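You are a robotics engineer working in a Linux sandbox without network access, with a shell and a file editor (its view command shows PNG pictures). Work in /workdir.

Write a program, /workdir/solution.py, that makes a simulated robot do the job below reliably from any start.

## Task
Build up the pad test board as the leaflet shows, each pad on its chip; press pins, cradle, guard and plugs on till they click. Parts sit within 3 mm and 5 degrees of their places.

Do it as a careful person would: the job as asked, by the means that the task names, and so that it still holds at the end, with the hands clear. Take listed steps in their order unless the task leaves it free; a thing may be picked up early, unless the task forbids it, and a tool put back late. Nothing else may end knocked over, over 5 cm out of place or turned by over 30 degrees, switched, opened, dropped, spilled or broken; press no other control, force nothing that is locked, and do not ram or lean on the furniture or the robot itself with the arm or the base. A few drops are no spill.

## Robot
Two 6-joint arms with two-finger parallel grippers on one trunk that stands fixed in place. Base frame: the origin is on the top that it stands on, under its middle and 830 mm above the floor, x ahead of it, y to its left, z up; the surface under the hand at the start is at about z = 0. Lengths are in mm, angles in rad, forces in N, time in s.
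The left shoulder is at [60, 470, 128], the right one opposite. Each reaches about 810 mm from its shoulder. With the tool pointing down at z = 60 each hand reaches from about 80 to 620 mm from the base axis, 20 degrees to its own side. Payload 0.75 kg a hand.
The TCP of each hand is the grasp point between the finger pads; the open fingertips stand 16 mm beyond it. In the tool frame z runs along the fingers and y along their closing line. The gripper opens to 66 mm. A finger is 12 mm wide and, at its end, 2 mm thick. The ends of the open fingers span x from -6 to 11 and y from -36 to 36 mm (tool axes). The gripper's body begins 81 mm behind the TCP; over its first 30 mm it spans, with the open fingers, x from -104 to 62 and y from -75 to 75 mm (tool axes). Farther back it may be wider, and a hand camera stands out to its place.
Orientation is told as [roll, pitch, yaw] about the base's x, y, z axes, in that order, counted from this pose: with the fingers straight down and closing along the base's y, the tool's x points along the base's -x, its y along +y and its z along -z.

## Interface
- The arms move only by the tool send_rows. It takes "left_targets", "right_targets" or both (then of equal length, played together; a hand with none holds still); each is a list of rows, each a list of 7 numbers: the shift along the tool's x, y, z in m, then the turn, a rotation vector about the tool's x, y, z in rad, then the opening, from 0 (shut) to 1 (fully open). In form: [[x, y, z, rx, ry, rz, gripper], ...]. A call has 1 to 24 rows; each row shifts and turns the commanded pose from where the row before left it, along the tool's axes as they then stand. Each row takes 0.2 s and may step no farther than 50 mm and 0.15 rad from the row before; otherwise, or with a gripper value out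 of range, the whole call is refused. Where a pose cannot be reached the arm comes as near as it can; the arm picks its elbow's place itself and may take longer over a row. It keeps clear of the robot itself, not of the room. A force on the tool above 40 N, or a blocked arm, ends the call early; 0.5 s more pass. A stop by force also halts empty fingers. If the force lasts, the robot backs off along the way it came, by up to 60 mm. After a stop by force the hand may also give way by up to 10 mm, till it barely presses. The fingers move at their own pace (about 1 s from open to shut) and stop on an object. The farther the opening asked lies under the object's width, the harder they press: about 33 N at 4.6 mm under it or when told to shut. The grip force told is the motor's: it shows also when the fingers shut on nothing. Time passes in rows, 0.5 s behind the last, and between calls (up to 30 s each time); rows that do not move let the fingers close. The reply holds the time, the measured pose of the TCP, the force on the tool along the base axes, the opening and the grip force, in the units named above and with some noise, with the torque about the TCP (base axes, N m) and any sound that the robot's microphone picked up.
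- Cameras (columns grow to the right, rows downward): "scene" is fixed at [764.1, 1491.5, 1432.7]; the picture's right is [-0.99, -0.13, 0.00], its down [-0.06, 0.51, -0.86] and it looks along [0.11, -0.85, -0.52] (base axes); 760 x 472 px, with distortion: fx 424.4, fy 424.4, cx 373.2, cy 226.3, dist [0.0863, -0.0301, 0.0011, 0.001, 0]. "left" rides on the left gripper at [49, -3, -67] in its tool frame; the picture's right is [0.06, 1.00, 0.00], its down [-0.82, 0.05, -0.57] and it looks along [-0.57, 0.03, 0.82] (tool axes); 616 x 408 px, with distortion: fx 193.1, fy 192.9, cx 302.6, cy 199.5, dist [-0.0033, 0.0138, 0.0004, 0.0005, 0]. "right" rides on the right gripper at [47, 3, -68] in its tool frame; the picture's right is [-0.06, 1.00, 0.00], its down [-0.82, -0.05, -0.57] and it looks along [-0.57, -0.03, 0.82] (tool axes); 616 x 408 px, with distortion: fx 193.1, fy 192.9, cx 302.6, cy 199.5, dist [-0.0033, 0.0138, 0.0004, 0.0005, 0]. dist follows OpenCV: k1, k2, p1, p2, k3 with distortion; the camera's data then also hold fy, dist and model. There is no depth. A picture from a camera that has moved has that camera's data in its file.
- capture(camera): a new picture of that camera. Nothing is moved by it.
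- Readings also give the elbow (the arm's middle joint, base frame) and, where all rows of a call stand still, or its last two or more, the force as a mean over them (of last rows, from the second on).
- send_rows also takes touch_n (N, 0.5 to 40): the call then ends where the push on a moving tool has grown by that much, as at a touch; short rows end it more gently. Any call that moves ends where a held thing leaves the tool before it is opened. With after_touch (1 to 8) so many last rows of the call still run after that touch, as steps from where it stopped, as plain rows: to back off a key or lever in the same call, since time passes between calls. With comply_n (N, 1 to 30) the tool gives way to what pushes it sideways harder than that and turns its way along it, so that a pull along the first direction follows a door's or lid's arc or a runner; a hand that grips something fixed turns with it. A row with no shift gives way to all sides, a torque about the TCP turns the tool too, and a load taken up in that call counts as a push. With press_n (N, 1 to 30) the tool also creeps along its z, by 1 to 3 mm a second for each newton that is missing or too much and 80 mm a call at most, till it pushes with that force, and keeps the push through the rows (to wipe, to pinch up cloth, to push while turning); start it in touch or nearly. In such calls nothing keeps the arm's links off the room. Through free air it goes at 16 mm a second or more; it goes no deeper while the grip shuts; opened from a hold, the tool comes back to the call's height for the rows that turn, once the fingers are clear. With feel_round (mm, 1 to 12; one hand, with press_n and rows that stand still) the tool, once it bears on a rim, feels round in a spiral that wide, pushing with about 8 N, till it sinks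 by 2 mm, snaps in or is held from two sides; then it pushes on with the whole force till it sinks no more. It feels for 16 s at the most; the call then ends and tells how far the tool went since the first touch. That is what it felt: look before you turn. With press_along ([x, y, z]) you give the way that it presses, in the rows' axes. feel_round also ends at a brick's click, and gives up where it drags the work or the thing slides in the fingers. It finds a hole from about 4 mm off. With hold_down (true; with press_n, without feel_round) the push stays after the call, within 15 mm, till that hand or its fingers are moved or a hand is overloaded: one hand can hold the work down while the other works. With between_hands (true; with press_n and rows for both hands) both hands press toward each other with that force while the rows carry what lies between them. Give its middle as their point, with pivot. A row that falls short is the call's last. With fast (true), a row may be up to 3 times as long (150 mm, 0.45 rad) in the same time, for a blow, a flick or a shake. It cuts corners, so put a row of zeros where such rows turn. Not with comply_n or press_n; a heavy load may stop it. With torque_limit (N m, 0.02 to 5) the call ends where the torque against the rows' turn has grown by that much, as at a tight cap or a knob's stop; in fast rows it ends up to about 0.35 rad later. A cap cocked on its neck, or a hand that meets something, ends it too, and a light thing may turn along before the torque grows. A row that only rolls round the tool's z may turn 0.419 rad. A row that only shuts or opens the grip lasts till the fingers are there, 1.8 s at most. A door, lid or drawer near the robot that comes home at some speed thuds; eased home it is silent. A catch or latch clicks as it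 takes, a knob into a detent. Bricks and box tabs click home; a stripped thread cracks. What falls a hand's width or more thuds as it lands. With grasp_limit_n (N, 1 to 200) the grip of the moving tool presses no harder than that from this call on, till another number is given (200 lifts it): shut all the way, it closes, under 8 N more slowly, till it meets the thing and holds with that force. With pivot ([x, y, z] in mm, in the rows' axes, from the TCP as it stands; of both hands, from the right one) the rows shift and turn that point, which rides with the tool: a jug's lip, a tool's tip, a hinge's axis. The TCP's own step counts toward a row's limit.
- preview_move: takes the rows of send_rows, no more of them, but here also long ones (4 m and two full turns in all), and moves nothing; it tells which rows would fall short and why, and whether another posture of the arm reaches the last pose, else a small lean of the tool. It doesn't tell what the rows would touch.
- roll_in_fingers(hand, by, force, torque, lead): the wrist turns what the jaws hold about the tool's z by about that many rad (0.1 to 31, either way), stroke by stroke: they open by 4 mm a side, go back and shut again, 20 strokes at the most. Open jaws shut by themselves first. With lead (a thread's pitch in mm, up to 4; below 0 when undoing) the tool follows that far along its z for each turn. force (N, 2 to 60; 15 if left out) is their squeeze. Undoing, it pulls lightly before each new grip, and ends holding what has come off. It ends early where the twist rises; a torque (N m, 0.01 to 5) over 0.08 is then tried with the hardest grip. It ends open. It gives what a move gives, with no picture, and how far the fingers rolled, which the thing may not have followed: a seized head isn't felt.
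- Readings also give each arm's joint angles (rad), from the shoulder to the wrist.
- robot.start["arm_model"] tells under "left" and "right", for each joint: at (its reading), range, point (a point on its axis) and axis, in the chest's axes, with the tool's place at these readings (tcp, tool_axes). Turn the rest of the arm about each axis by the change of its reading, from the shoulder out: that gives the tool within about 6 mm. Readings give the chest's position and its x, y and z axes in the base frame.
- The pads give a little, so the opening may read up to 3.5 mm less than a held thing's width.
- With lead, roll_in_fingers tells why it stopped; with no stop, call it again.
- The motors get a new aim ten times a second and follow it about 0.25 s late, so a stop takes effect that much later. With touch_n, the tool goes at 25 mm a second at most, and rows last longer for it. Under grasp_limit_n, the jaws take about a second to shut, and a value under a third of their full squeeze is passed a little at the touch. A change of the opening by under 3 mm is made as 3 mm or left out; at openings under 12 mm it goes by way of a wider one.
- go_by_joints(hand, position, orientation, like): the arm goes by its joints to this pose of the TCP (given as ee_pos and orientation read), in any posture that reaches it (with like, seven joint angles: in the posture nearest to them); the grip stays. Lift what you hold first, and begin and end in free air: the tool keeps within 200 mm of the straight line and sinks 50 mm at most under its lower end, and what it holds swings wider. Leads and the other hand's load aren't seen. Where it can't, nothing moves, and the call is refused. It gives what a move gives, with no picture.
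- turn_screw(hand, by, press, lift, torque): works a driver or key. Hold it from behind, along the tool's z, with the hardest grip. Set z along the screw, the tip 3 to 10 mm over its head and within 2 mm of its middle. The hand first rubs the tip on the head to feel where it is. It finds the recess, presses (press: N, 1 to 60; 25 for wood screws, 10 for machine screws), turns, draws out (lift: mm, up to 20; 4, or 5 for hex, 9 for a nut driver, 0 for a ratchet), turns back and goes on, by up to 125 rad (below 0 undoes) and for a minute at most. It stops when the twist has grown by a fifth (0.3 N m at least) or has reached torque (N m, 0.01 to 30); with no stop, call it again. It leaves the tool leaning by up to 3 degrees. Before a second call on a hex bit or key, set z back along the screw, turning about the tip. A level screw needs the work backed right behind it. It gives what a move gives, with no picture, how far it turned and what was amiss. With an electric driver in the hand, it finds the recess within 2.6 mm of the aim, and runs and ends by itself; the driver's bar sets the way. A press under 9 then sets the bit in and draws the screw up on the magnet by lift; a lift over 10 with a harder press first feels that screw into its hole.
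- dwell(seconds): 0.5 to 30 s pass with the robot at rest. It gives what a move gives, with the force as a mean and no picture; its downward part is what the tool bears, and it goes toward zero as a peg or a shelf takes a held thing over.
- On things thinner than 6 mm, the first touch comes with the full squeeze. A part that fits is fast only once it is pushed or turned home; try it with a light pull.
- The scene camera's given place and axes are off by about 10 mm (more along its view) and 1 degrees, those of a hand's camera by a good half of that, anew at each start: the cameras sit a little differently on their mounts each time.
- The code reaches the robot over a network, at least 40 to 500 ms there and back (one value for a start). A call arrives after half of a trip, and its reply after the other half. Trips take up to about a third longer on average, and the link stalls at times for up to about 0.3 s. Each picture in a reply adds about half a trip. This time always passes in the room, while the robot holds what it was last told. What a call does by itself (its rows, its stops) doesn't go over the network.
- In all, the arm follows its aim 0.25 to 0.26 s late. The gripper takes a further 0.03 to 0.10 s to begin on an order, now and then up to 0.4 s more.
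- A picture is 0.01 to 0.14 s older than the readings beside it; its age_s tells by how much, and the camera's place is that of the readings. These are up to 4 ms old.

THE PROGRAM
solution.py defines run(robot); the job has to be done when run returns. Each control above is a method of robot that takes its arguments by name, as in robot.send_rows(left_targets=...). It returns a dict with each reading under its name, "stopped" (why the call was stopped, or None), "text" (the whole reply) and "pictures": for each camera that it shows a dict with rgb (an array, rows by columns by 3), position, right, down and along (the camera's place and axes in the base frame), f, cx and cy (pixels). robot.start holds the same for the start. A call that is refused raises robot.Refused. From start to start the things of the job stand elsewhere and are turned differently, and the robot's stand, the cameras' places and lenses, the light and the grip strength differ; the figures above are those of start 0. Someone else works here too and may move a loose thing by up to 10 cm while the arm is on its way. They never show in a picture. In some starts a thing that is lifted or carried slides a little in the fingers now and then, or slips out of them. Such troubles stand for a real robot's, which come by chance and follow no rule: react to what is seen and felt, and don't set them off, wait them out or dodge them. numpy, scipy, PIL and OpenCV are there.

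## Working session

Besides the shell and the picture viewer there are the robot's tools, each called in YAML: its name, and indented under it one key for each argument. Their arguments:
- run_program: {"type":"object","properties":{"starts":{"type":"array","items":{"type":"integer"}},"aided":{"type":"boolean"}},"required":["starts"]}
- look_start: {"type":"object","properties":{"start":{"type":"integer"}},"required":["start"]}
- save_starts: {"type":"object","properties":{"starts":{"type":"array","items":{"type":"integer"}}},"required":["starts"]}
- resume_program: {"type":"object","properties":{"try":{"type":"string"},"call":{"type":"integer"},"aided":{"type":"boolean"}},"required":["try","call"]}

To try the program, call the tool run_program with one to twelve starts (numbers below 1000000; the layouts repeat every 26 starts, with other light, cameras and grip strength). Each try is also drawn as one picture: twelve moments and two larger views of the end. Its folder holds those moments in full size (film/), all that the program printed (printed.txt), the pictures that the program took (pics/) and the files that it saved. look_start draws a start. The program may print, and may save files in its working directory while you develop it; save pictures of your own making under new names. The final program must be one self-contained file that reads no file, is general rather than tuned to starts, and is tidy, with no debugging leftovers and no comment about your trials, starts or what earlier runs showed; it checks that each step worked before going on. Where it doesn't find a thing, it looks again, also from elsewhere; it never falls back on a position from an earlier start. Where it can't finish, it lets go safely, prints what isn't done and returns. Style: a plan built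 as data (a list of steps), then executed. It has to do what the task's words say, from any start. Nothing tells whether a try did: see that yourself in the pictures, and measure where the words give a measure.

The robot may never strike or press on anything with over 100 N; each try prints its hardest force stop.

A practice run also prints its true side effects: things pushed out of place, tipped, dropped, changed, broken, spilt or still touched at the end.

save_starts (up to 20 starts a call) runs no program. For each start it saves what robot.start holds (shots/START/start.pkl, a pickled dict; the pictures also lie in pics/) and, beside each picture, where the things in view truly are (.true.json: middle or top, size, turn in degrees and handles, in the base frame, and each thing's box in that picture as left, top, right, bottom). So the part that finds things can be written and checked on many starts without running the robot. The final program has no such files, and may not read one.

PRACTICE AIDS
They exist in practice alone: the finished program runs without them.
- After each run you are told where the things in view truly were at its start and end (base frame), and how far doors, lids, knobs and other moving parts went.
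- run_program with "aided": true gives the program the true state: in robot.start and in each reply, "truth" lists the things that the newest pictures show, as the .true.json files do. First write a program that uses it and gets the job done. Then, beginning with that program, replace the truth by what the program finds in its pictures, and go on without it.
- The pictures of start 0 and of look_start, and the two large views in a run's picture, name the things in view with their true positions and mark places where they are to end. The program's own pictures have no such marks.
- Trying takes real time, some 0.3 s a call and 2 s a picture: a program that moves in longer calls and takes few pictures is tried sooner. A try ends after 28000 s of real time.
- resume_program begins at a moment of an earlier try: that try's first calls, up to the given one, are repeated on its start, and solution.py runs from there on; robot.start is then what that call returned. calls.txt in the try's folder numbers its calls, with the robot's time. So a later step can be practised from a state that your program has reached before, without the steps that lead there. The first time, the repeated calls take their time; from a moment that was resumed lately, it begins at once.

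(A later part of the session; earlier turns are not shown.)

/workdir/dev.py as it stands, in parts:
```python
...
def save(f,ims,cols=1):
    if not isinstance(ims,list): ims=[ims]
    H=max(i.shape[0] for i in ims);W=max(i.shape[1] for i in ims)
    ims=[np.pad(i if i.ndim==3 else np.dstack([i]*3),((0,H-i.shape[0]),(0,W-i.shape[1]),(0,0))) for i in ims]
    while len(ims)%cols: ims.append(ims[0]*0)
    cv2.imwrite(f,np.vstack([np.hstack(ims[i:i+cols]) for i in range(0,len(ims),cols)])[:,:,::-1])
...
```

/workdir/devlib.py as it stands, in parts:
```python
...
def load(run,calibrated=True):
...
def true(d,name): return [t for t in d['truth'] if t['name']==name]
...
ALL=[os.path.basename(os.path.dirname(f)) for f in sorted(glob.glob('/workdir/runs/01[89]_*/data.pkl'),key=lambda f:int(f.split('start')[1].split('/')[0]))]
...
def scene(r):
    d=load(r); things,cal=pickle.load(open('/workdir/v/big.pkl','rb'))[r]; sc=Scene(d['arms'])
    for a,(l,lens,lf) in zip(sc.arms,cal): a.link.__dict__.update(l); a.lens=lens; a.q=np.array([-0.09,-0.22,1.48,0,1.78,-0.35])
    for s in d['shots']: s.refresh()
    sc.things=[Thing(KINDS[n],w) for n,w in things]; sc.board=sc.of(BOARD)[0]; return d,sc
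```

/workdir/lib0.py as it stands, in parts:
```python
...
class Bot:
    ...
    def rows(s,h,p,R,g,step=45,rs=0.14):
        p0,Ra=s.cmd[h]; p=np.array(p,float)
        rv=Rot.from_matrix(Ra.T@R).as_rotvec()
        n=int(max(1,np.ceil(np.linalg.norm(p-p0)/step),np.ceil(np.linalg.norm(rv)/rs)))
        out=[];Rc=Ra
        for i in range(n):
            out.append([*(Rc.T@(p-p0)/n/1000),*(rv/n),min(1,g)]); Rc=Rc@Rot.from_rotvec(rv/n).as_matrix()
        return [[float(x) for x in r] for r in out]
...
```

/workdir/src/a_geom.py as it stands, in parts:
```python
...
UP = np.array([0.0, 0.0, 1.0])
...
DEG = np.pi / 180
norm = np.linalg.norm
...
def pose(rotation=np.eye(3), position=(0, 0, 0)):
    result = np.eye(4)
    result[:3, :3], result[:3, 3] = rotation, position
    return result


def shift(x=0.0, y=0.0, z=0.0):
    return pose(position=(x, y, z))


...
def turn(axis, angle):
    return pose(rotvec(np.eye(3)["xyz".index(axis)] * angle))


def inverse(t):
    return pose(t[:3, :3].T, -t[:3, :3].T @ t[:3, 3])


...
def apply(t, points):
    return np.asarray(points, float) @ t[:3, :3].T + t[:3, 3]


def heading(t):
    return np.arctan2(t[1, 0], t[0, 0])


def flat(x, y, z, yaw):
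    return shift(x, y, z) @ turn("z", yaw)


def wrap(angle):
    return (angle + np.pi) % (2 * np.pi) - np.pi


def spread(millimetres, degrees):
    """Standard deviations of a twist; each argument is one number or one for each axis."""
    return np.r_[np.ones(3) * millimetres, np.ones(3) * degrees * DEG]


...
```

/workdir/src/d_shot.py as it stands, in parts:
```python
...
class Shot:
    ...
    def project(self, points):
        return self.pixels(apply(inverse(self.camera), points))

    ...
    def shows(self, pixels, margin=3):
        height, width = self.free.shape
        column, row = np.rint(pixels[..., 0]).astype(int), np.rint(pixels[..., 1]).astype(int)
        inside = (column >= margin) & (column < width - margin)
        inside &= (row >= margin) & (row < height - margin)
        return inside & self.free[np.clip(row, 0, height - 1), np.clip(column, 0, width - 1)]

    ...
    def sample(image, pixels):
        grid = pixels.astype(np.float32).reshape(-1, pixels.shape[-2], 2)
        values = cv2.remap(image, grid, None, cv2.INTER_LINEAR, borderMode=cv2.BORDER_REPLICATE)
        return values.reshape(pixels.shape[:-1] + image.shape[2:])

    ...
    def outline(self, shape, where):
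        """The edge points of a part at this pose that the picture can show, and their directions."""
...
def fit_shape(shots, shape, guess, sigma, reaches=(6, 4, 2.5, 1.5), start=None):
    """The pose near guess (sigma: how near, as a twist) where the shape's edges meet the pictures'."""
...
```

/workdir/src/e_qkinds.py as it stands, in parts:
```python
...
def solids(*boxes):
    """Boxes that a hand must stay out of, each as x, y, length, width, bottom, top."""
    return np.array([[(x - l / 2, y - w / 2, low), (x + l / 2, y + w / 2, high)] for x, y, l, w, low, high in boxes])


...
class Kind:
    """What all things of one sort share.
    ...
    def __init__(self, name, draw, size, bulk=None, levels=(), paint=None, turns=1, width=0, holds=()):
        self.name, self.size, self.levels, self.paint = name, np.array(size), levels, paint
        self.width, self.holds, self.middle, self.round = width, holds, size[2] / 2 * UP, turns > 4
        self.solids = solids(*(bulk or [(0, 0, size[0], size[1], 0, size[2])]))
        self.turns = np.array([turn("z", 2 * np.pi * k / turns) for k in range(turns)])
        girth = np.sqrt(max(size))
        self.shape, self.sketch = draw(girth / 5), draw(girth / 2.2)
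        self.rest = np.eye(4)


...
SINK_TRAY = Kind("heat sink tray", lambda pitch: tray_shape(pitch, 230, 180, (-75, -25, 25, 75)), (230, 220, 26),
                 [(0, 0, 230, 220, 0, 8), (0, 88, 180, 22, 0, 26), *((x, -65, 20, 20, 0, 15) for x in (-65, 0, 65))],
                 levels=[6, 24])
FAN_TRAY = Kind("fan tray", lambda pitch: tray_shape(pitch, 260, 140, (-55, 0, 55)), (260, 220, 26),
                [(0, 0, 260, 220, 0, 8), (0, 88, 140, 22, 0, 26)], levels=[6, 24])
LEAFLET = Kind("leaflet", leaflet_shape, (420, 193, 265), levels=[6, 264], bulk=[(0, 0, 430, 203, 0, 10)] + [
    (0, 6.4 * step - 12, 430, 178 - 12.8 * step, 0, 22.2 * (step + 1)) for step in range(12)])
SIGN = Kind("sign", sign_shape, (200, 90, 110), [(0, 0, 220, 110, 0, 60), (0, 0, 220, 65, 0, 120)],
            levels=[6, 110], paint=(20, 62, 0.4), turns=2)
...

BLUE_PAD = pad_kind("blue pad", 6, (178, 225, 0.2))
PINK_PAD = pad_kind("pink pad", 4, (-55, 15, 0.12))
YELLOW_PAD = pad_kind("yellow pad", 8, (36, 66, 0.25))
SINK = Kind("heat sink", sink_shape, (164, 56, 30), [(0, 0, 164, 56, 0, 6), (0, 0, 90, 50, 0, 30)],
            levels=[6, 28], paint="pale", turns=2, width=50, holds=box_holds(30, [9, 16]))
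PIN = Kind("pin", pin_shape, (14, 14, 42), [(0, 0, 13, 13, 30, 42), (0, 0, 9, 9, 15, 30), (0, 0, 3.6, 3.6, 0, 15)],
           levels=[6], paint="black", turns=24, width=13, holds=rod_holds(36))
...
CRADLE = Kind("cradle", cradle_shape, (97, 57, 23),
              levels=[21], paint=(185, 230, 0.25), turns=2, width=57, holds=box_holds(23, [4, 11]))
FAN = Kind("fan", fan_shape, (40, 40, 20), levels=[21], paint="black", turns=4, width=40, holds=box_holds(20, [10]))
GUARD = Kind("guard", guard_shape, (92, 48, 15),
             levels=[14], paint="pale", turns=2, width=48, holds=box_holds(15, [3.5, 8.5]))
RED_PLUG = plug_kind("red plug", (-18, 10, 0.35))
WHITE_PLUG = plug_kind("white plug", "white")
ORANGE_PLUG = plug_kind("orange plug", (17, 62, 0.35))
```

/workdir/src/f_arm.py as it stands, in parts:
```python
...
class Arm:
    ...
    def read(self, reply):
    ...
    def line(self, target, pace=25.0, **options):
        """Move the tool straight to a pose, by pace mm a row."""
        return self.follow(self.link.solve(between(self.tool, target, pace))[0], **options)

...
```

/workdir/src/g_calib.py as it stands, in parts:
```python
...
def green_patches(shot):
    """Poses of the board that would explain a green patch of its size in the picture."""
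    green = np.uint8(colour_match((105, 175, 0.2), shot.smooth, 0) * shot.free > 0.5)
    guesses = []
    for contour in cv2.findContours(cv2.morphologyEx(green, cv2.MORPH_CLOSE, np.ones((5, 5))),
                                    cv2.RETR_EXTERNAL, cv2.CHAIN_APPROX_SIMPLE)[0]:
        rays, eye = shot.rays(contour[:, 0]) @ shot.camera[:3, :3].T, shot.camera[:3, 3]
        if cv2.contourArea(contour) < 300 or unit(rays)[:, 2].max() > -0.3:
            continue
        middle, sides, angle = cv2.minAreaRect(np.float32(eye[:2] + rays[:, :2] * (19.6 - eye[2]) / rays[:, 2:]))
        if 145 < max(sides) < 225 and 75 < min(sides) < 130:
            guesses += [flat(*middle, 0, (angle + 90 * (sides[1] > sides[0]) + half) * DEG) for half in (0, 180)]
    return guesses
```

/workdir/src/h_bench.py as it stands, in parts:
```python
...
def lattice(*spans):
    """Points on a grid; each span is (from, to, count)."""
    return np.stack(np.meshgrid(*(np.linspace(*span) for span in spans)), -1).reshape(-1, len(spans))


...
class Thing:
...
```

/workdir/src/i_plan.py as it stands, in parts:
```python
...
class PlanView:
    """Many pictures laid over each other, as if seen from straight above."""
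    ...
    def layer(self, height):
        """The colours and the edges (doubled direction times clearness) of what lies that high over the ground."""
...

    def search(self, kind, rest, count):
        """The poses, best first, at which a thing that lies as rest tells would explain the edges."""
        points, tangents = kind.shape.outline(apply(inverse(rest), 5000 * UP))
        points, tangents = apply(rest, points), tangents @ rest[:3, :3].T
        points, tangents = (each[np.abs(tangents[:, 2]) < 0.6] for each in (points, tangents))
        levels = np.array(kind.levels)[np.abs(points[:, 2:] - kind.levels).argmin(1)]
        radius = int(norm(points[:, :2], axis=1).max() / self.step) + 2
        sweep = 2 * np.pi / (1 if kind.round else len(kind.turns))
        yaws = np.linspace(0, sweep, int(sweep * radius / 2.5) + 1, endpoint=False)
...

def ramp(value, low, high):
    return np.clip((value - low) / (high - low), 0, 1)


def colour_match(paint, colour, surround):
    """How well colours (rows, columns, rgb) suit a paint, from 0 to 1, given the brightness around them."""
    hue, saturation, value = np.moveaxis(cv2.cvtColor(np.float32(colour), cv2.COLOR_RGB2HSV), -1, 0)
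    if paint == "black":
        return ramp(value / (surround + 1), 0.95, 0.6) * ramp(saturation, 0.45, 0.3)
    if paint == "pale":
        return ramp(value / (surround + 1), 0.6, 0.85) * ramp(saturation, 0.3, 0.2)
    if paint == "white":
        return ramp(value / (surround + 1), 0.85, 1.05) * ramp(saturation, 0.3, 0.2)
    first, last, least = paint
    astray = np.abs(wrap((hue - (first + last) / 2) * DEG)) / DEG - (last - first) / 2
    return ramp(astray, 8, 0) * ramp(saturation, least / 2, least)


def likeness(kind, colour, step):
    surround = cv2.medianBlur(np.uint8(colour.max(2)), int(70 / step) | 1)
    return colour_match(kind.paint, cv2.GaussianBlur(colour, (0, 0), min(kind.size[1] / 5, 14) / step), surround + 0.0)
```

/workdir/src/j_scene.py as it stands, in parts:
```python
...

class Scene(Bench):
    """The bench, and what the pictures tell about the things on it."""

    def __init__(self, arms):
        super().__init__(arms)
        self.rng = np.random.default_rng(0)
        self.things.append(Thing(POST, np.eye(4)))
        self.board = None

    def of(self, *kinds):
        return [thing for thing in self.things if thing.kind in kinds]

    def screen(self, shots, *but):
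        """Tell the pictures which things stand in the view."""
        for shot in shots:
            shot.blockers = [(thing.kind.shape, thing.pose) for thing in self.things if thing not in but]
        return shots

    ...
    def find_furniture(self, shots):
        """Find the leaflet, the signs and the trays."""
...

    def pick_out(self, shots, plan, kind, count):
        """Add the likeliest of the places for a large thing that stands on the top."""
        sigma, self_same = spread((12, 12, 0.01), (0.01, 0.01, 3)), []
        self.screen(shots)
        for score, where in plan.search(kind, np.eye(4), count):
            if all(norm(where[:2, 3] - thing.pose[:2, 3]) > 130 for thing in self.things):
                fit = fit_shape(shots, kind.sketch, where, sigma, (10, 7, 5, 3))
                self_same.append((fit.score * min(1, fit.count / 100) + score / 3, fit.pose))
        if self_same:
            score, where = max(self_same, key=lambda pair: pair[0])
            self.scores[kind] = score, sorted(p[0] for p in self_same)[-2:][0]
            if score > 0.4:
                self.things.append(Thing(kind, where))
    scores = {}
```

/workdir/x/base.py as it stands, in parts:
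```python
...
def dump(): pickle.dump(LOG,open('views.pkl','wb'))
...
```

View /workdir/start0/pics/000_scene.png

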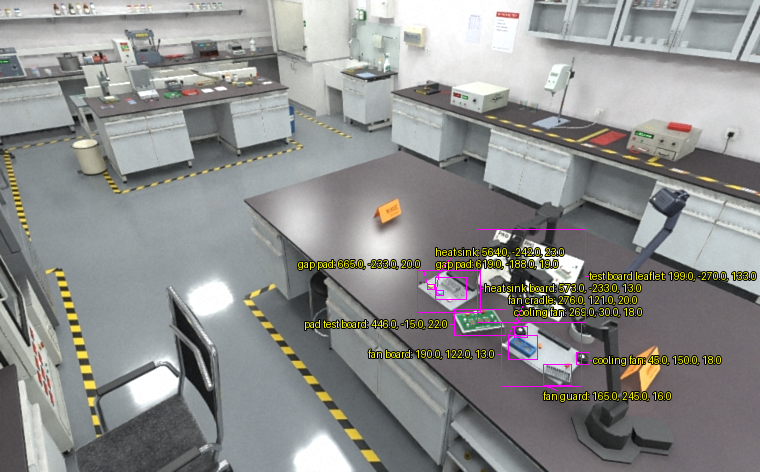

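```bash
cd /workdir; cat > t.py <<'E'
from devlib import *
for r in ALL:
    d=load(r); o=r[9:].ljust(3)
    for n in ('pad test board','test board leaflet','heat sink board','fan board','table sign'):
        t=true(d,n); o+=' | '+(f"{t[0]['centre'][0]:.0f},{t[0]['centre'][1]:.0f},{t[0]['yaw']:.0f}" if t else '-').ljust(14)
    print(o, len(d['truth']))
d=load(ALL[0])
for t in d['truth']: print(t)
E
OMP_NUM_THREADS=1 python t.py
```

```text
0   | 446,-15,18     | 199,-270,146   | 573,-233,135   | 190,122,139    | -156,198,49    20
1   | 474,-150,-118  | 214,-274,144   | 671,-301,134   | 304,50,143     | -85,127,49     20
2   | 240,20,-90     | 523,110,-90    | 265,273,-90    | 260,-245,-90   | 470,-550,-176  20
4   | 486,101,-62    | 242,278,33     | 275,-85,44     | 626,287,45     | 693,651,-41    20
5   | 417,-17,59     | 217,274,42     | 178,-147,48    | 561,231,46     | 622,580,-41    20
7   | 243,40,-18     | 513,46,-95     | 260,270,-90    | 260,-245,-90   | 470,-550,-176  20
8   | 461,-136,111   | 239,-320,152   | -              | 279,60,135     | -              18
9   | 472,71,-21     | -              | -              | -              | -              16
10  | 400,74,143     | 158,253,39     | 196,-87,46     | 556,291,42     | 622,651,-41    20
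11  | 357,33,140     | 191,257,38     | 206,-166,12    | 555,216,45     | 622,580,-41    20
12  | 419,-54,-132   | -              | -              | -              | -              16
13  | 399,-13,121    | 160,238,45     | 191,-148,45    | 537,213,43     | 622,580,-41    20
14  | 248,62,-153    | 587,67,-95     | 297,321,-100   | 278,-199,-89   | 520,-500,-176  20
15  | 367,30,-44     | 277,305,44     | 185,-152,45    | 548,205,48     | 622,580,-41    20
17  | 340,-4,-44     | 236,289,51     | 174,-160,53    | 546,230,47     | 622,580,-41    20
19  | 240,20,-90     | -              | -              | -              | -              16
20  | 431,111,130    | 269,325,46     | 242,-96,55     | 626,287,45     | 693,651,-41    20
21  | 382,14,45      | 265,260,46     | 196,-170,48    | 555,216,45     | 622,580,-41    20
23  | 453,85,45      | 185,235,37     | 270,-97,39     | 617,295,43     | 693,651,-41    20
24  | 413,87,-29     | 174,218,52     | 267,-86,46     | 626,284,43     | -              19
25  | 388,15,-131    | 190,235,33     | 191,-148,45    | 554,216,49     | 622,580,-41    20
32  | 424,-102,132   | 210,-301,134   | 587,-293,140   | 209,60,135     | -156,127,49    20
42  | 339,-42,135    | 166,-274,133   | 517,-243,152   | 128,127,137    | -226,198,49    20
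{'name': 'pad test board', 'centre': [446.0, -15.0, 22.0], 'size': [200.0, 116.0, 44.0], 'yaw': 18.0, 'tilt': 0, 'foot_top_z': [0.0, 44.0]}
{'name': 'gap pad', 'centre': [619.0, -188.0, 19.0], 'size': [24.0, 24.0, 6.0], 'yaw': 135.0, 'tilt': 0, 'foot_top_z': [16.0, 22.0]}
{'name': 'gap pad', 'centre': [573.0, -142.0, 18.0], 'size': [24.0, 24.0, 4.0], 'yaw': 135.0, 'tilt': 0, 'foot_top_z': [16.0, 20.0]}
{'name': 'gap pad', 'centre': [665.0, -233.0, 20.0], 'size': [24.0, 24.0, 8.0], 'yaw': 135.0, 'tilt': 0, 'foot_top_z': [16.0, 24.0]}
{'name': 'heat sink', 'centre': [564.0, -242.0, 23.0], 'size': [164.0, 56.0, 30.0], 'yaw': 135.0, 'tilt': 0, 'foot_top_z': [8.0, 38.0]}
{'name': 'cooling fan', 'centre': [269.0, 30.0, 18.0], 'size': [40.0, 40.0, 20.0], 'yaw': 14.0, 'tilt': 0, 'foot_top_z': [8.0, 28.0]}
{'name': 'cooling fan', 'centre': [45.0, 150.0, 18.0], 'size': [40.0, 40.0, 20.0], 'yaw': 79.0, 'tilt': 0, 'foot_top_z': [8.0, 28.0]}
{'name': 'push pin', 'centre': [702.0, -262.0, 14.0], 'size': [14.0, 14.0, 42.0], 'yaw': -96.0, 'tilt': 114, 'foot_top_z': [-3.0, 32.0]}
{'name': 'push pin', 'centre': [488.0, -246.0, 14.0], 'size': [14.0, 14.0, 42.0], 'yaw': -108.0, 'tilt': 83, 'foot_top_z': [3.0, 24.0]}
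{'name': 'push pin', 'centre': [427.0, -240.0, 14.0], 'size': [14.0, 14.0, 42.0], 'yaw': -119.0, 'tilt': 112, 'foot_top_z': [-1.0, 29.0]}
{'name': 'fan cradle', 'centre': [276.0, 121.0, 20.0], 'size': [97.0, 57.0, 23.0], 'yaw': 139.0, 'tilt': 0, 'foot_top_z': [8.0, 31.0]}
{'name': 'fan guard', 'centre': [165.0, 245.0, 16.0], 'size': [92.0, 48.0, 15.0], 'yaw': 159.0, 'tilt': 0, 'foot_top_z': [8.0, 23.0]}
{'name': 'sensor plug', 'centre': [346.0, 126.0, 14.0], 'size': [13.0, 13.0, 32.0], 'yaw': -121.0, 'tilt': 90, 'foot_top_z': [7.0, 22.0]}
{'name': 'test board leaflet', 'centre': [199.0, -270.0, 133.0], 'size': [420.0, 193.0, 265.0], 'yaw': 146.0, 'tilt': 0, 'foot_top_z': [0.0, 265.0]}
{'name': 'fan board', 'centre': [190.0, 122.0, 13.0], 'size': [260.0, 220.0, 26.0], 'yaw': 139.0, 'tilt': 0, 'foot_top_z': [0.0, 26.0]}
{'name': 'heat sink board', 'centre': [573.0, -233.0, 13.0], 'size': [230.0, 220.0, 26.0], 'yaw': 135.0, 'tilt': 0, 'foot_top_z': [0.0, 26.0]}
{'name': 'push pin', 'centre': [563.0, -349.0, 32.0], 'size': [14.0, 14.0, 42.0], 'yaw': 135.0, 'tilt': 0, 'foot_top_z': [11.0, 53.0]}
{'name': 'sensor plug', 'centre': [199.0, 99.0, 14.0], 'size': [13.0, 13.0, 32.0], 'yaw': 163.0, 'tilt': 90, 'foot_top_z': [7.0, 22.0]}
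{'name': 'sensor plug', 'centre': [119.0, 200.0, 14.0], 'size': [13.0, 13.0, 32.0], 'yaw': 132.0, 'tilt': 90, 'foot_top_z': [7.0, 22.0]}
{'name': 'table sign', 'centre': [-156.0, 198.0, 55.0], 'size': [200.0, 90.0, 110.0], 'yaw': 49.0, 'tilt': 0, 'foot_top_z': [0.0, 110.0]}
```

```bash
cd /workdir; python - <<'E'
import re
s=open('src/j_scene.py').read()
i=s.index("    def pick_out")
s=s[:i]+'''    def pick_out(self, shots, plan, kind, count):
        """Add the likeliest of the places for a large thing that stands on the top."""
        sigma, candidates = spread((15, 12, 0.01), (0.01, 0.01, 3)), []
        self.screen(shots)
        for score, where in plan.search(kind, np.eye(4), count):
            if all(norm(where[:2, 3] - thing.pose[:2, 3]) > 130 for thing in self.things):
                for slide in (0, -25, 25):
                    fit = fit_shape(shots, kind.sketch, where @ shift(slide), sigma, (10, 7, 5, 3))
                    paper = paper_share(shots, fit.pose) - 0.7 if kind is LEAFLET else 0
                    candidates.append((fit.score * min(1, fit.count / 100) + score + paper / 2, fit.pose))
        score, where = max(candidates, key=lambda pair: pair[0], default=(0, None))
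        if score > 0.55:
            self.things.append(Thing(kind, where))
'''
s=s.replace('''class Scene(Bench):''','''def paper_share(shots, where):
    """How much of the leaflet's sheet, if it stood there, is brighter than most of each picture."""
    spots = lattice((-190, 190, 7), (0.1, 0.9, 5))
    spots = apply(where, np.c_[spots[:, 0], 153 * spots[:, 1] - 96, 262 * spots[:, 1] + 2])
    bright = []
    for shot in shots:
        pixels = shot.project(spots)
        values = shot.sample(shot.smooth, pixels).mean(1)[shot.shows(pixels)]
        bright.extend(values > np.median(shot.smooth[::8, ::8].mean(2)[shot.free[::8, ::8]]))
    return np.mean(bright or 0)


class Scene(Bench):''')
open('src/j_scene.py','w').write(s)
E
cat > t.py <<'E'
from devlib import *
from multiprocessing import Pool
cv2.setNumThreads(1)
import time
def one(r):
    d,sc=scene(r); S=[s for s in d['shots'] if s.tag=='survey']; t0=time.time()
    sc.find_furniture(S); o=r[9:]
    for k,n in ((LEAFLET,'test board leaflet'),(SINK_TRAY,'heat sink board'),(FAN_TRAY,'fan board'),(SIGN,'table sign')):
        th=sc.of(k); tr=true(d,n)
        if not th: o+=' -'
        elif not tr: o+=f' ?({th[0].pose[0,3]:.0f},{th[0].pose[1,3]:.0f},{heading(th[0].pose)/DEG:.0f})'
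        else: o+=' '+str(np.rint(apply(inverse(flat(*tr[0]['centre'][:2],0,tr[0]['yaw']*DEG)),th[0].pose[:3,3])[:2]).astype(int))
    print(o,f'{time.time()-t0:.0f}s',flush=True)
    return r,([(t.kind.name,t.pose) for t in sc.things],[(a.link.__dict__,a.lens,a.lens_fit) for a in sc.arms])
if __name__=='__main__': pickle.dump(dict(Pool(2).map(one,ALL,1)),open('v/big2.pkl','wb'))
E
OMP_NUM_THREADS=1 python t.py
```

```text
0 [-5 -3] [-2 -5] [-2 -3] [ -2 -10] 10s
1 [1 2] [-4  9] [-4  1] [-2 -1] 11s
2 [5 7] [3 7] [3 4] [-20   6] 9s
4 [ 2 -2] [ 0 -1] [ 0 -1] [10  7] 10s
5 [0 0] [ 0 -1] [1 2] [6 5] 10s
7 [-2  3] [0 0] [0 4] [-20   1] 9s
8 [1 1] ?(652,-319,133) [-1  0] ?(-90,125,50) 10s
9 ?(217,291,40) ?(262,-77,45) ?(627,287,45) ?(710,650,137) 10s
10 [-3  3] [-3  4] [-4  5] [7 4] 10s
11 [-5  2] [-4  0] [-4  4] [ 6 -2] 10s
12 ?(165,-248,131) ?(563,-247,137) ?(207,127,135) ?(-150,205,50) 10s
13 [ 4 -2] [ 2 -1] [ 3 -2] [13  5] 10s
14 [-7 -2] [-3 -6] [-4  0] [-15  -4] 10s
15 [ 0 -4] [ 0 -1] [-1 -2] [16  1] 10s
17 [ 5 -7] [ 3 -3] [ 2 -7] [24  8] 9s
19 ?(546,8,-79) ?(266,283,-85) ?(260,-244,-90) ?(485,-550,6) 9s
20 [3 2] [4 0] [3 4] [3 8] 10s
21 [2 1] [1 0] [1 2] [9 1] 9s
23 [5 0] [0 1] [ 0 -4] [21 10] 10s
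24 [2 2] [1 3] [1 5] ?(700,655,137) 10s
25 [ 6 -2] [ 2 -3] [ 1 -2] [13  5] 9s
32 [-2 -2] [ 2 -6] [3 2] [-4  2] 10s
42 [-4  2] [ 1 -2] [2 2] [ 5 -3] 9s
```

```bash
cd /workdir; cp v/big2.pkl v/big.pkl; cat > t.py <<'E'
from devlib import *
from multiprocessing import Pool
cv2.setNumThreads(1)
import time
PARTS=[SINK,CRADLE,GUARD,FAN,BLUE_PAD,PINK_PAD,YELLOW_PAD,PIN,RED_PLUG,WHITE_PLUG,ORANGE_PLUG]
TN={SINK:'heat sink',CRADLE:'fan cradle',GUARD:'fan guard',FAN:'cooling fan',PIN:'push pin'}
def truths(d,k):
    if k in TN: return true(d,TN[k])
    if 'pad' in k.name: return [t for t in true(d,'gap pad') if t['size'][2]==k.size[2]]
    return true(d,'sensor plug')
def one(r):
    d,sc=scene(r); S=[s for s in d['shots'] if s.tag in('survey','board','fan board','heat sink board')]; t0=time.time()
    plan=PlanView(S,(-60,-520),(880,520),2,sc); o=r[9:].ljust(3); out={}
    for k in PARTS:
        c=plan.search(k,k.rest,12); out[k.name]=c
        hit=[any(norm(apply(w,k.middle)[:2]-t['centre'][:2])<(10 if k.size[0]<30 else 14) for t in truths(d,k)) for s,w in c]
        n=len(truths(d,k)) if 'plug' not in k.name else 1
        o+=f' {k.name[:3]}:'+''.join('X' if h else '.' for h in hit).rstrip('.')+('!' if sum(hit)<n else '')
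    print(o,f'{time.time()-t0:.0f}s',flush=True)
    return r,out
if __name__=='__main__': pickle.dump(dict(Pool(2).map(one,ALL,1)),open('v/cands.pkl','wb'))
E
OMP_NUM_THREADS=1 python t.py
```

```text
0   hea:X cra:X gua:X fan:X.........X blu:X pin:! yel:X pin:.X! red:X whi:...X ora:X 8s
1   hea:X cra:X gua:X fan:XX blu:! pin:X yel:! pin:.....X! red:X.X whi:X ora:XX 8s
2   hea:X cra:X gua:X fan:.XX....X blu:X pin:X yel:X pin:..X! red:X whi:X ora:X...X 8s
4   hea:X cra:X gua:X fan:.XX blu:X pin:X yel:X pin:XX! red:X...XX whi:X ora:X 8s
7   hea:X cra:X gua:X fan:...X.....X blu:X pin:X yel:X pin:....X...X! red:XX whi:! ora:X 8s
5   hea:X cra:X gua:X fan:.XX blu:X pin:X yel:X pin:.......X.X! red:X whi:X ora:X..........X 8s
8   hea:X cra:X gua:X fan:XX.XXX blu:X pin:X yel:X pin:......X..X! red:X..X.X whi:.X ora:X 8s
9   hea:X cra:X gua:X fan:X........X blu:X pin:X yel:X pin:XX! red:X......XXX whi:X ora:X 8s
10  hea:X cra:X gua:X fan:..X! blu:X pin:X yel:X pin:.....X! red:X whi:.X ora:X 8s
11  hea:X cra:X gua:X fan:...........X! blu:X pin:X yel:X pin:XX! red:XX whi:! ora:..X 8s
12  hea:X cra:X gua:X fan:.X! blu:X pin:X yel:X pin:...X...X! red:X.X....XXX whi:.X ora:X 8s
13  hea:X cra:X gua:X fan:.XX blu:X pin:X yel:X pin:X.......X..X! red:X whi:...X ora:X 8s
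14  hea:X cra:X gua:X fan:X.X blu:X pin:X yel:X pin:X...X! red:! whi:X ora:X 8s
15  hea:X cra:X gua:X fan:.XXX blu:X pin:X yel:X pin:XX! red:X whi:X ora:X 8s
17  hea:X cra:X gua:X fan:XX blu:X pin:X yel:X pin:X! red:XX..XX whi:.....X ora:X 8s
19  hea:X cra:X gua:X fan:.XX blu:X pin:X yel:X pin:X.XX..X red:X whi:! ora:X 8s
20  hea:X cra:X gua:X fan:.X! blu:X pin:X yel:X pin:.X.......X! red:X.XX whi:X ora:X 8s
21  hea:X cra:X gua:X fan:.X.X blu:X pin:X yel:X pin:XXX! red:X whi:X ora:X 8s
23  hea:X cra:X gua:X fan:..X.X blu:X pin:X yel:X pin:...XX...X! red:XX whi:X ora:X.....X 8s
24  hea:X cra:X gua:X fan:! blu:X pin:X yel:X pin:XX! red:X.XXX whi:! ora:X....X 8s
25  hea:X cra:X gua:X fan:X.X blu:X pin:X yel:X pin:.XX...X.X red:XX whi:X ora:X 8s
32  hea:X cra:X gua:X fan:.X.....X blu:X pin:X yel:X pin:! red:X..X whi:X ora:X 8s
42  hea:X cra:X gua:X fan:.XXX blu:X pin:X yel:X pin:.XX! red:X.X whi:X ora:X 8s
```

```bash
cd /workdir; cat > t.py <<'E'
from devlib import *
import sys
C=pickle.load(open('v/cands.pkl','rb')); rows=[]
for n in sys.argv[1:]:
    r=[r for r in ALL if r.endswith('start'+n)][0]
    d,sc=scene(r); S=[s for s in d['shots'] if s.tag in('survey','board','fan board','heat sink board')]; row=[]
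    for tray in sc.of(SINK_TRAY,FAN_TRAY):
        c=tray.pose[:2,3]; plan=PlanView(S,c-200,c+200,1,sc); im=np.uint8(255*(np.clip(plan.layer(8)[0],0,255)/255)**.7)[:400,:400].copy()
        for t in d['truth']:
            if t['size'][0]<45: cv2.circle(im,tuple(np.int32(np.array(t['centre'][:2])-plan.low)),28,(0,255,0),1)
        row.append(im)
    rows.append(np.vstack(row))
save('v/a.png',np.hstack(rows)) if False else cv2.imwrite('v/a.png',np.hstack(rows)[...,::-1])
E
OMP_NUM_THREADS=1 python t.py 0 24 32
```

```text
(no output)
```

View /workdir/v/a.png

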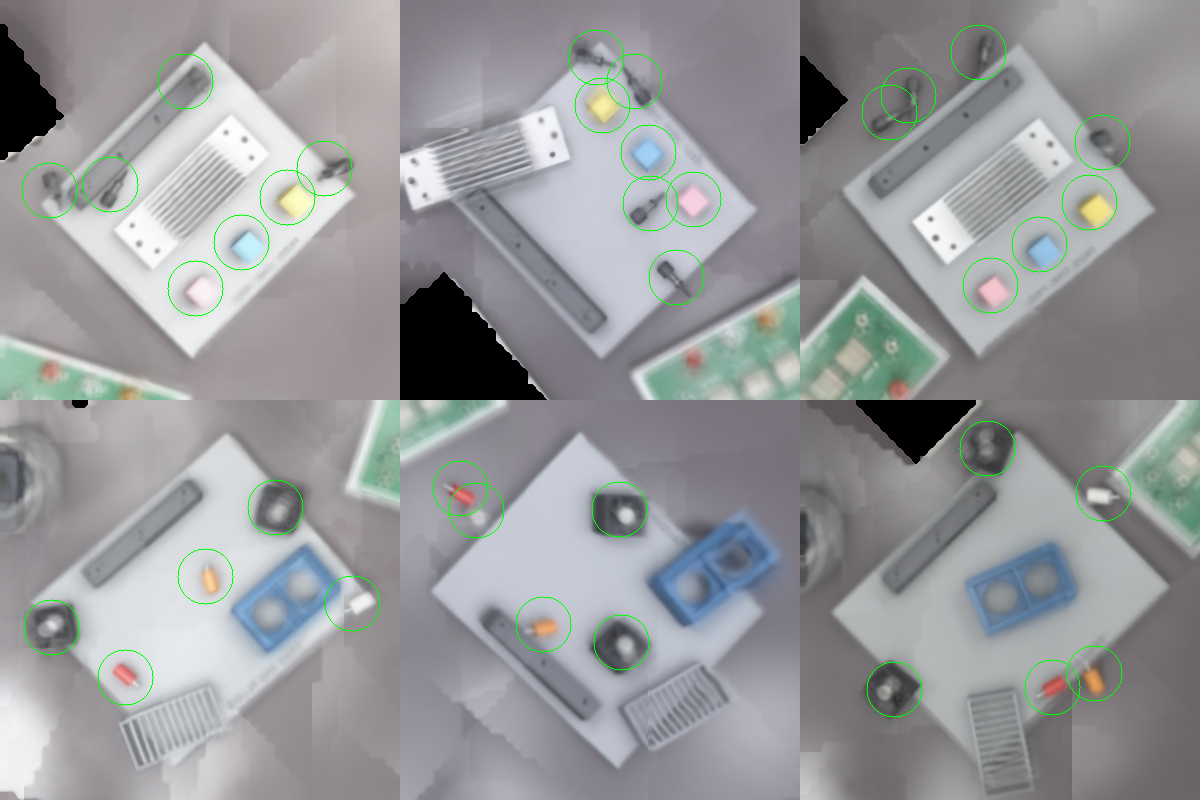

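```bash
cd /workdir; cat > t.py <<'E'
from devlib import *
for r in ALL:
    d=load(r); o=r[9:].ljust(3)
    for t in d['truth']:
        n=t['name']; k=t['tilt']
        if (n=='push pin' and abs(k-83)>2) or (n=='sensor plug' and abs(k-90)>2) or (n not in('push pin','sensor plug') and k>0): o+=f" {n.split()[-1]}:{k}/z{t['centre'][2]:.0f}"
    print(o)
E
OMP_NUM_THREADS=1 python t.py
```

```text
0   pin:114/z14 pin:112/z14 pin:0/z32
1   plug:99/z9
2   pin:75/z12 guard:10/z15
4   guard:9/z15
5   pin:105/z12 guard:10/z12 plug:127/z14 pin:76/z13
7   fan:18/z16 fan:19/z16 guard:13/z14 pin:95/z8
8   pin:96/z9 cradle:7/z18
9   pin:95/z9
10  fan:16/z17 pin:95/z8 guard:9/z15 pin:95/z8
11  pin:96/z9 pin:0/z32 cradle:8/z19 guard:9/z12
12  fan:13/z16 pin:108/z13 guard:7/z14
13  pin:72/z12 pin:105/z12
14 
15  pin:112/z14
17  guard:7/z14 pin:113/z14
19  cradle:8/z18 plug:99/z9
20  pin:72/z12 pin:77/z13
21  pin:0/z32 cradle:7/z19 guard:8/z14
23 
24  plug:180/z16
25  pin:64/z10 pin:112/z14
32  fan:16/z16 fan:17/z16 pin:95/z8 pin:91/z7 plug:99/z9
42  pin:0/z32
```

```bash
cd /workdir; python - <<'E'
s=open('src/i_plan.py').read()
i=s.index("    def search"); j=s.index("def ramp")
s=s[:i]+'''    def footprint(self, solids, where, image, low):
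        """Paint the boxes of a thing at this pose into a plan image whose corner lies at low."""
        for box in solids:
            corners = apply(where, lattice(*((a, b, 2) for a, b in box.T)))[:, :2]
            cells = cv2.convexHull(np.rint((corners - low) / self.step * 16).astype(np.int32))
            cv2.fillConvexPoly(image, cells, 1, shift=4)
        return image

    def search(self, kind, rest, count, taken=()):
        """The poses, best first, at which a thing that lies as rest tells would explain edges and colours."""
        points, tangents = kind.shape.outline(apply(inverse(rest), 5000 * UP))
        points, tangents = apply(rest, points), tangents @ rest[:3, :3].T
        points, tangents = (each[np.abs(tangents[:, 2]) < 0.6] for each in (points, tangents))
        upright_rod = kind.round and abs(rest[2, 2]) > 0.9
        heights = np.array([28] if upright_rod else kind.levels)
        levels = heights[np.abs(points[:, 2:] - heights).argmin(1)]
        radius = int((norm(points[:, :2], axis=1).max() + 10) / self.step)
        sweep = 0 if upright_rod else 2 * np.pi / (1 if kind.round else len(kind.turns))
        yaws = np.linspace(0, sweep, int(sweep * radius / 2.5) + 1, endpoint=False)
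        colour = self.layer(heights[0])[0]
        covered, blank = np.zeros(colour.shape[:2], np.float32), np.zeros((2 * radius + 1,) * 2, np.float32)
        for thing in taken:
            self.footprint(thing.kind.solids[thing.kind.solids[:, 1, 2] > 14.5 + kind.rise], thing.pose, covered, self.low)
        if kind.paint:
            surround = cv2.medianBlur(np.uint8(colour.max(2)), int(70 / self.step) | 1)
            match = colour_match(kind.paint, colour, surround + 0.0) * (1 - covered)
        best, which = -np.ones_like(covered), 0
        for index, yaw in enumerate(yaws):
            cells = np.rint(apply(turn("z", yaw), points)[:, 1::-1] / self.step).astype(int) + radius
            doubled = 2 * (np.arctan2(tangents[:, 1], tangents[:, 0]) + yaw) + np.pi
            score = 0
            for level in heights:
                for channel, wave in enumerate((np.cos, np.sin)):
                    kernel = blank.copy()
                    np.add.at(kernel, tuple(cells[levels == level].T), wave(doubled[levels == level]) / len(points))
                    score = score + correlate(self.layer(level)[1][..., channel], kernel)
            if kind.paint:
                inside = self.footprint(kind.solids, turn("z", yaw) @ rest, blank.copy(), -radius * self.step)
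                around = cv2.dilate(inside, np.ones((7, 7))) - cv2.dilate(inside, np.ones((3, 3)))
                kernel = inside / inside.sum() - (kind.paint != "pale") * 0.7 * around / around.sum()
                score = np.maximum(score, 0) ** self.power * np.maximum(correlate(np.float32(match), kernel), 0) ** (1 - self.power)
            which, best = np.where(score > best, index, which), np.maximum(score, best)
        apart = int(np.clip(kind.size[1], 20, 45) / self.step) | 1
        peaks = np.argwhere((best == ndimage.maximum_filter(best, apart)) & (best > 0) & (covered == 0))
        found = []
        for row, column in peaks[np.argsort(-best[tuple(peaks.T)])][:count]:
            place = flat(*self.low + self.step * np.array([column, row]), self.ground[row // 8, column // 8, 2], 0)
            found.append((best[row, column], place @ turn("z", yaws[which[row, column]]) @ rest))
        return found
    power = 0.5


def correlate(image, kernel):
    return cv2.filter2D(image, -1, kernel, borderType=cv2.BORDER_CONSTANT)


'''+s[j:s.index("def likeness")].rstrip()+'\n'
open('src/i_plan.py','w').write(s)
s=open('src/e_qkinds.py').read()
s=s.replace("        self.rest = np.eye(4)\n","        self.rest, self.rise = np.eye(4), 2 * ('pad' in name)\n")
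open('src/e_qkinds.py','w').write(s)
E
cat > p2.py <<'E'
from devlib import *
from multiprocessing import Pool
cv2.setNumThreads(1)
import time
PARTS=[SINK,CRADLE,GUARD,FAN,BLUE_PAD,PINK_PAD,YELLOW_PAD,RED_PLUG,ORANGE_PLUG,PIN,WHITE_PLUG]
TN={SINK:'heat sink',CRADLE:'fan cradle',GUARD:'fan guard',FAN:'cooling fan',PIN:'push pin'}
def truths(d,k):
    if k in TN: return true(d,TN[k])
    if 'pad' in k.name: return [t for t in true(d,'gap pad') if t['size'][2]==k.size[2]]
    return true(d,'sensor plug')
def one(r):
    d,sc=scene(r); S=[s for s in d['shots'] if s.tag in('survey','board','fan board','heat sink board')]; t0=time.time()
    plan=PlanView(S,(-60,-520),(880,520),2,sc); o=r[9:].ljust(3); out={}
    for k in PARTS:
        c=plan.search(k,k.rest,8,sc.things); out[k.name]=c
        hit=[any(norm(apply(w,k.middle)[:2]-t['centre'][:2])<(10 if k.size[0]<30 else 14) for t in truths(d,k)) for s,w in c]
        n=len([t for t in truths(d,k) if k is not PIN or t['tilt']>5]) if 'plug' not in k.name else 1
        if not(all(hit[:n]) and len(hit)>=n): o+=f' {k.name[:3]}:'+''.join('X' if h else '.' for h in hit).rstrip('.')+('!' if sum(hit)<n else '')
        sc.things+=[Thing(k,w) for (s,w),h in zip(c,hit) if h][:n]
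    print(o,f'{time.time()-t0:.0f}s',flush=True)
    return r,out
if __name__=='__main__': pickle.dump(dict(Pool(2).map(one,ALL,1)),open('v/cands.pkl','wb'))
E
OMP_NUM_THREADS=1 python p2.py
```

```text
0   pin:.X pin:X! whi:! 13s
1   blu:! yel:! pin:! whi:! 13s
2   pin:.XX! 13s
4   pin:XX! 13s
5   pin:.X..X! whi:! 13s
7   pin:! whi:! 13s
8   pin:......XX! whi:....X 12s
9   pin:XX! whi:..X 13s
10  pin:...X! whi:.X 12s
11  ora:.X pin:XX! whi:! 13s
12  pin:.....X! whi:......X 13s
13  pin:....X.X! whi:! 13s
14  red:! pin:X.....X! whi:! 13s
15  pin:X.X! 13s
17  pin:X! whi:! 12s
19  pin:X.X.XX whi:! 12s
20  pin:X...X! 12s
21  12s
23  pin:.XX..X! whi:..X 13s
24  pin:XX.X! whi:! 13s
25  pin:X.XX.X 12s
32  pin:....XX! 12s
42  pin:.X....X! whi:.......X 12s
```

```bash
cd /workdir; cat > t.py <<'E'
from devlib import *
import sys
C=pickle.load(open('v/cands.pkl','rb')); rows=[]
for n in sys.argv[1:]:
    r=[r for r in ALL if r.endswith('start'+n)][0]
    d,sc=scene(r); S=[s for s in d['shots'] if s.tag in('survey','board','fan board','heat sink board')]; row=[]
    plan=PlanView(S,(-60,-520),(880,520),2,sc); im=np.uint8(255*(np.clip(plan.layer(6)[0],0,255)/255)**.7).copy()
    for t in true(d,'push pin'): cv2.circle(im,tuple(np.int32((np.array(t['centre'][:2])-plan.low)/2)),16,(0,255,0),1)
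    for k,col in((PIN,(255,0,0)),(WHITE_PLUG,(0,0,255))):
      for i,(s,w) in enumerate(C[r][k.name][:6]):
        a,b=np.int32((apply(w,[(0,0,0),(0,0,42)])[:,:2]-plan.low)/2); cv2.line(im,tuple(a),tuple(b),col,1); cv2.putText(im,f'{s*100:.0f}',tuple(b+6),0,.35,col)
    rows.append(im)
cv2.imwrite('v/a.png',np.hstack(rows)[...,::-1])
E
OMP_NUM_THREADS=1 python t.py 1 7 13
```

```text
(no output)
```

View /workdir/v/a.png

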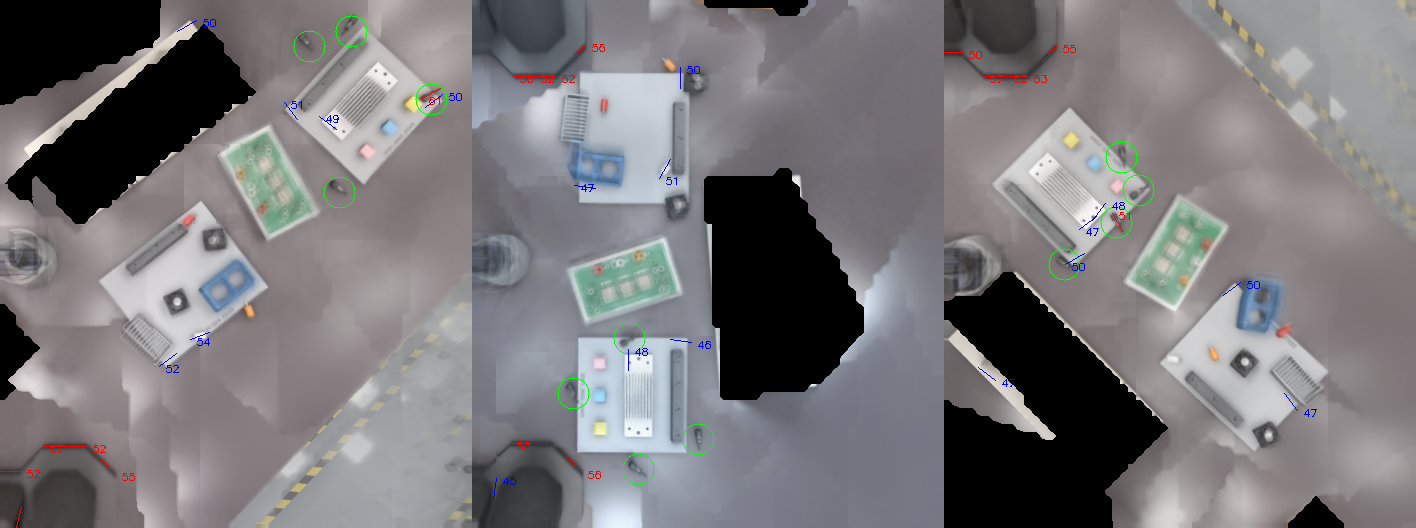

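```bash
cd /workdir; python - <<'E'
s=open('src/i_plan.py').read()
s=s.replace('''        if kind.paint:
            surround = cv2.medianBlur(np.uint8(colour.max(2)), int(70 / self.step) | 1)
            match = colour_match(kind.paint, colour, surround + 0.0) * (1 - covered)
''','''        match = kind.paint and colour_match(kind.paint, colour)
        down, across = np.indices(blank.shape) - radius
''')
i=s.index("                around = cv2.dilate"); j=s.index("            which, best = np.where")
s=s[:i]+'''                around = cv2.dilate(inside, np.ones((7, 7))) - cv2.dilate(inside, np.ones((3, 3)))
                left = down * np.cos(yaw) > across * np.sin(yaw)
                own, *sides = (correlate(match, area / area.sum()) for area in (inside, around * left, around * ~left))
                score = np.maximum(score, 0) ** self.power * np.clip(own - np.maximum(*sides), 0, 1) ** (1 - self.power)
'''+s[j:]
i=s.index("def colour_match")
s=s[:i]+'''def colour_match(paint, colour):
    """How well colours (rows, columns, rgb) suit a paint; a step of 1 is a clear difference."""
    hue, saturation, value = np.moveaxis(cv2.cvtColor(np.float32(colour), cv2.COLOR_RGB2HSV), -1, 0)
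    if paint == "black":
        return -2 * np.log(value + 8)
    if paint == "white":
        return 3 * np.log(value + 8) - 6 * np.maximum(saturation - 0.15, 0)
    first, last, least = paint
    astray = np.abs(wrap((hue - (first + last) / 2) * DEG)) / DEG - (last - first) / 2
    return np.float32(ramp(astray, 8, 0) * ramp(saturation, least / 2, least))
'''
open('src/i_plan.py','w').write(s)
s=open('src/e_qkinds.py').read()
s=s.replace('paint="pale", ','')
s=s.replace('''BLUE_PAD =''','''FOOT = Kind("robot's foot", Shape, (260, 260, 14), [(0, 0, 270, 130, 0, 20), (0, 0, 130, 270, 0, 20), (0, 0, 220, 220, 0, 20)])

BLUE_PAD =''',1)
open('src/e_qkinds.py','w').write(s)
s=open('src/g_calib.py').read()
s=s.replace("shot.smooth, 0) * shot.free","shot.smooth) * shot.free")
open('src/g_calib.py','w').write(s)
s=open('p2.py').read()
s=s.replace("    plan=PlanView","    sc.things+=[Thing(FOOT,shift(*a.link.stand[:2,3],0)) for a in sc.arms]\n    plan=PlanView").replace("<(10 if k.size[0]<30 else 14)","<17")
open('p2.py','w').write(s)
E
OMP_NUM_THREADS=1 python p2.py; OMP_NUM_THREADS=1 python t.py 1 7 13
```

```text
1   pin:XX.XX whi:...X 15s
0   pin:.X pin:XX..XX.X whi:! 16s
2   15s
4   pin:XXX! 16s
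5   pin:XX.XX.X whi:..X 16s
7   blu:! pin:XX.XXX whi:...X 16s
8   pin:X.XXXX 15s
9   pin:X.XXX.X 15s
10  pin:X......X! 16s
11  ora:.X pin:XX..X..X whi:! 15s
12  pin:..XXX.X whi:.X 15s
13  whi:! 16s
14  whi:....X 15s
15  pin:X.X.XX 15s
17  whi:! 16s
19  whi:! 15s
20  fan:X! pin:X..XX..X 15s
21  whi:! 15s
23  pin:X..XXX 15s
24  pin:XX.XX whi:! 15s
25  15s
32  pin:.XX.XX 15s
42  pin:XX.X whi:! 15s
```

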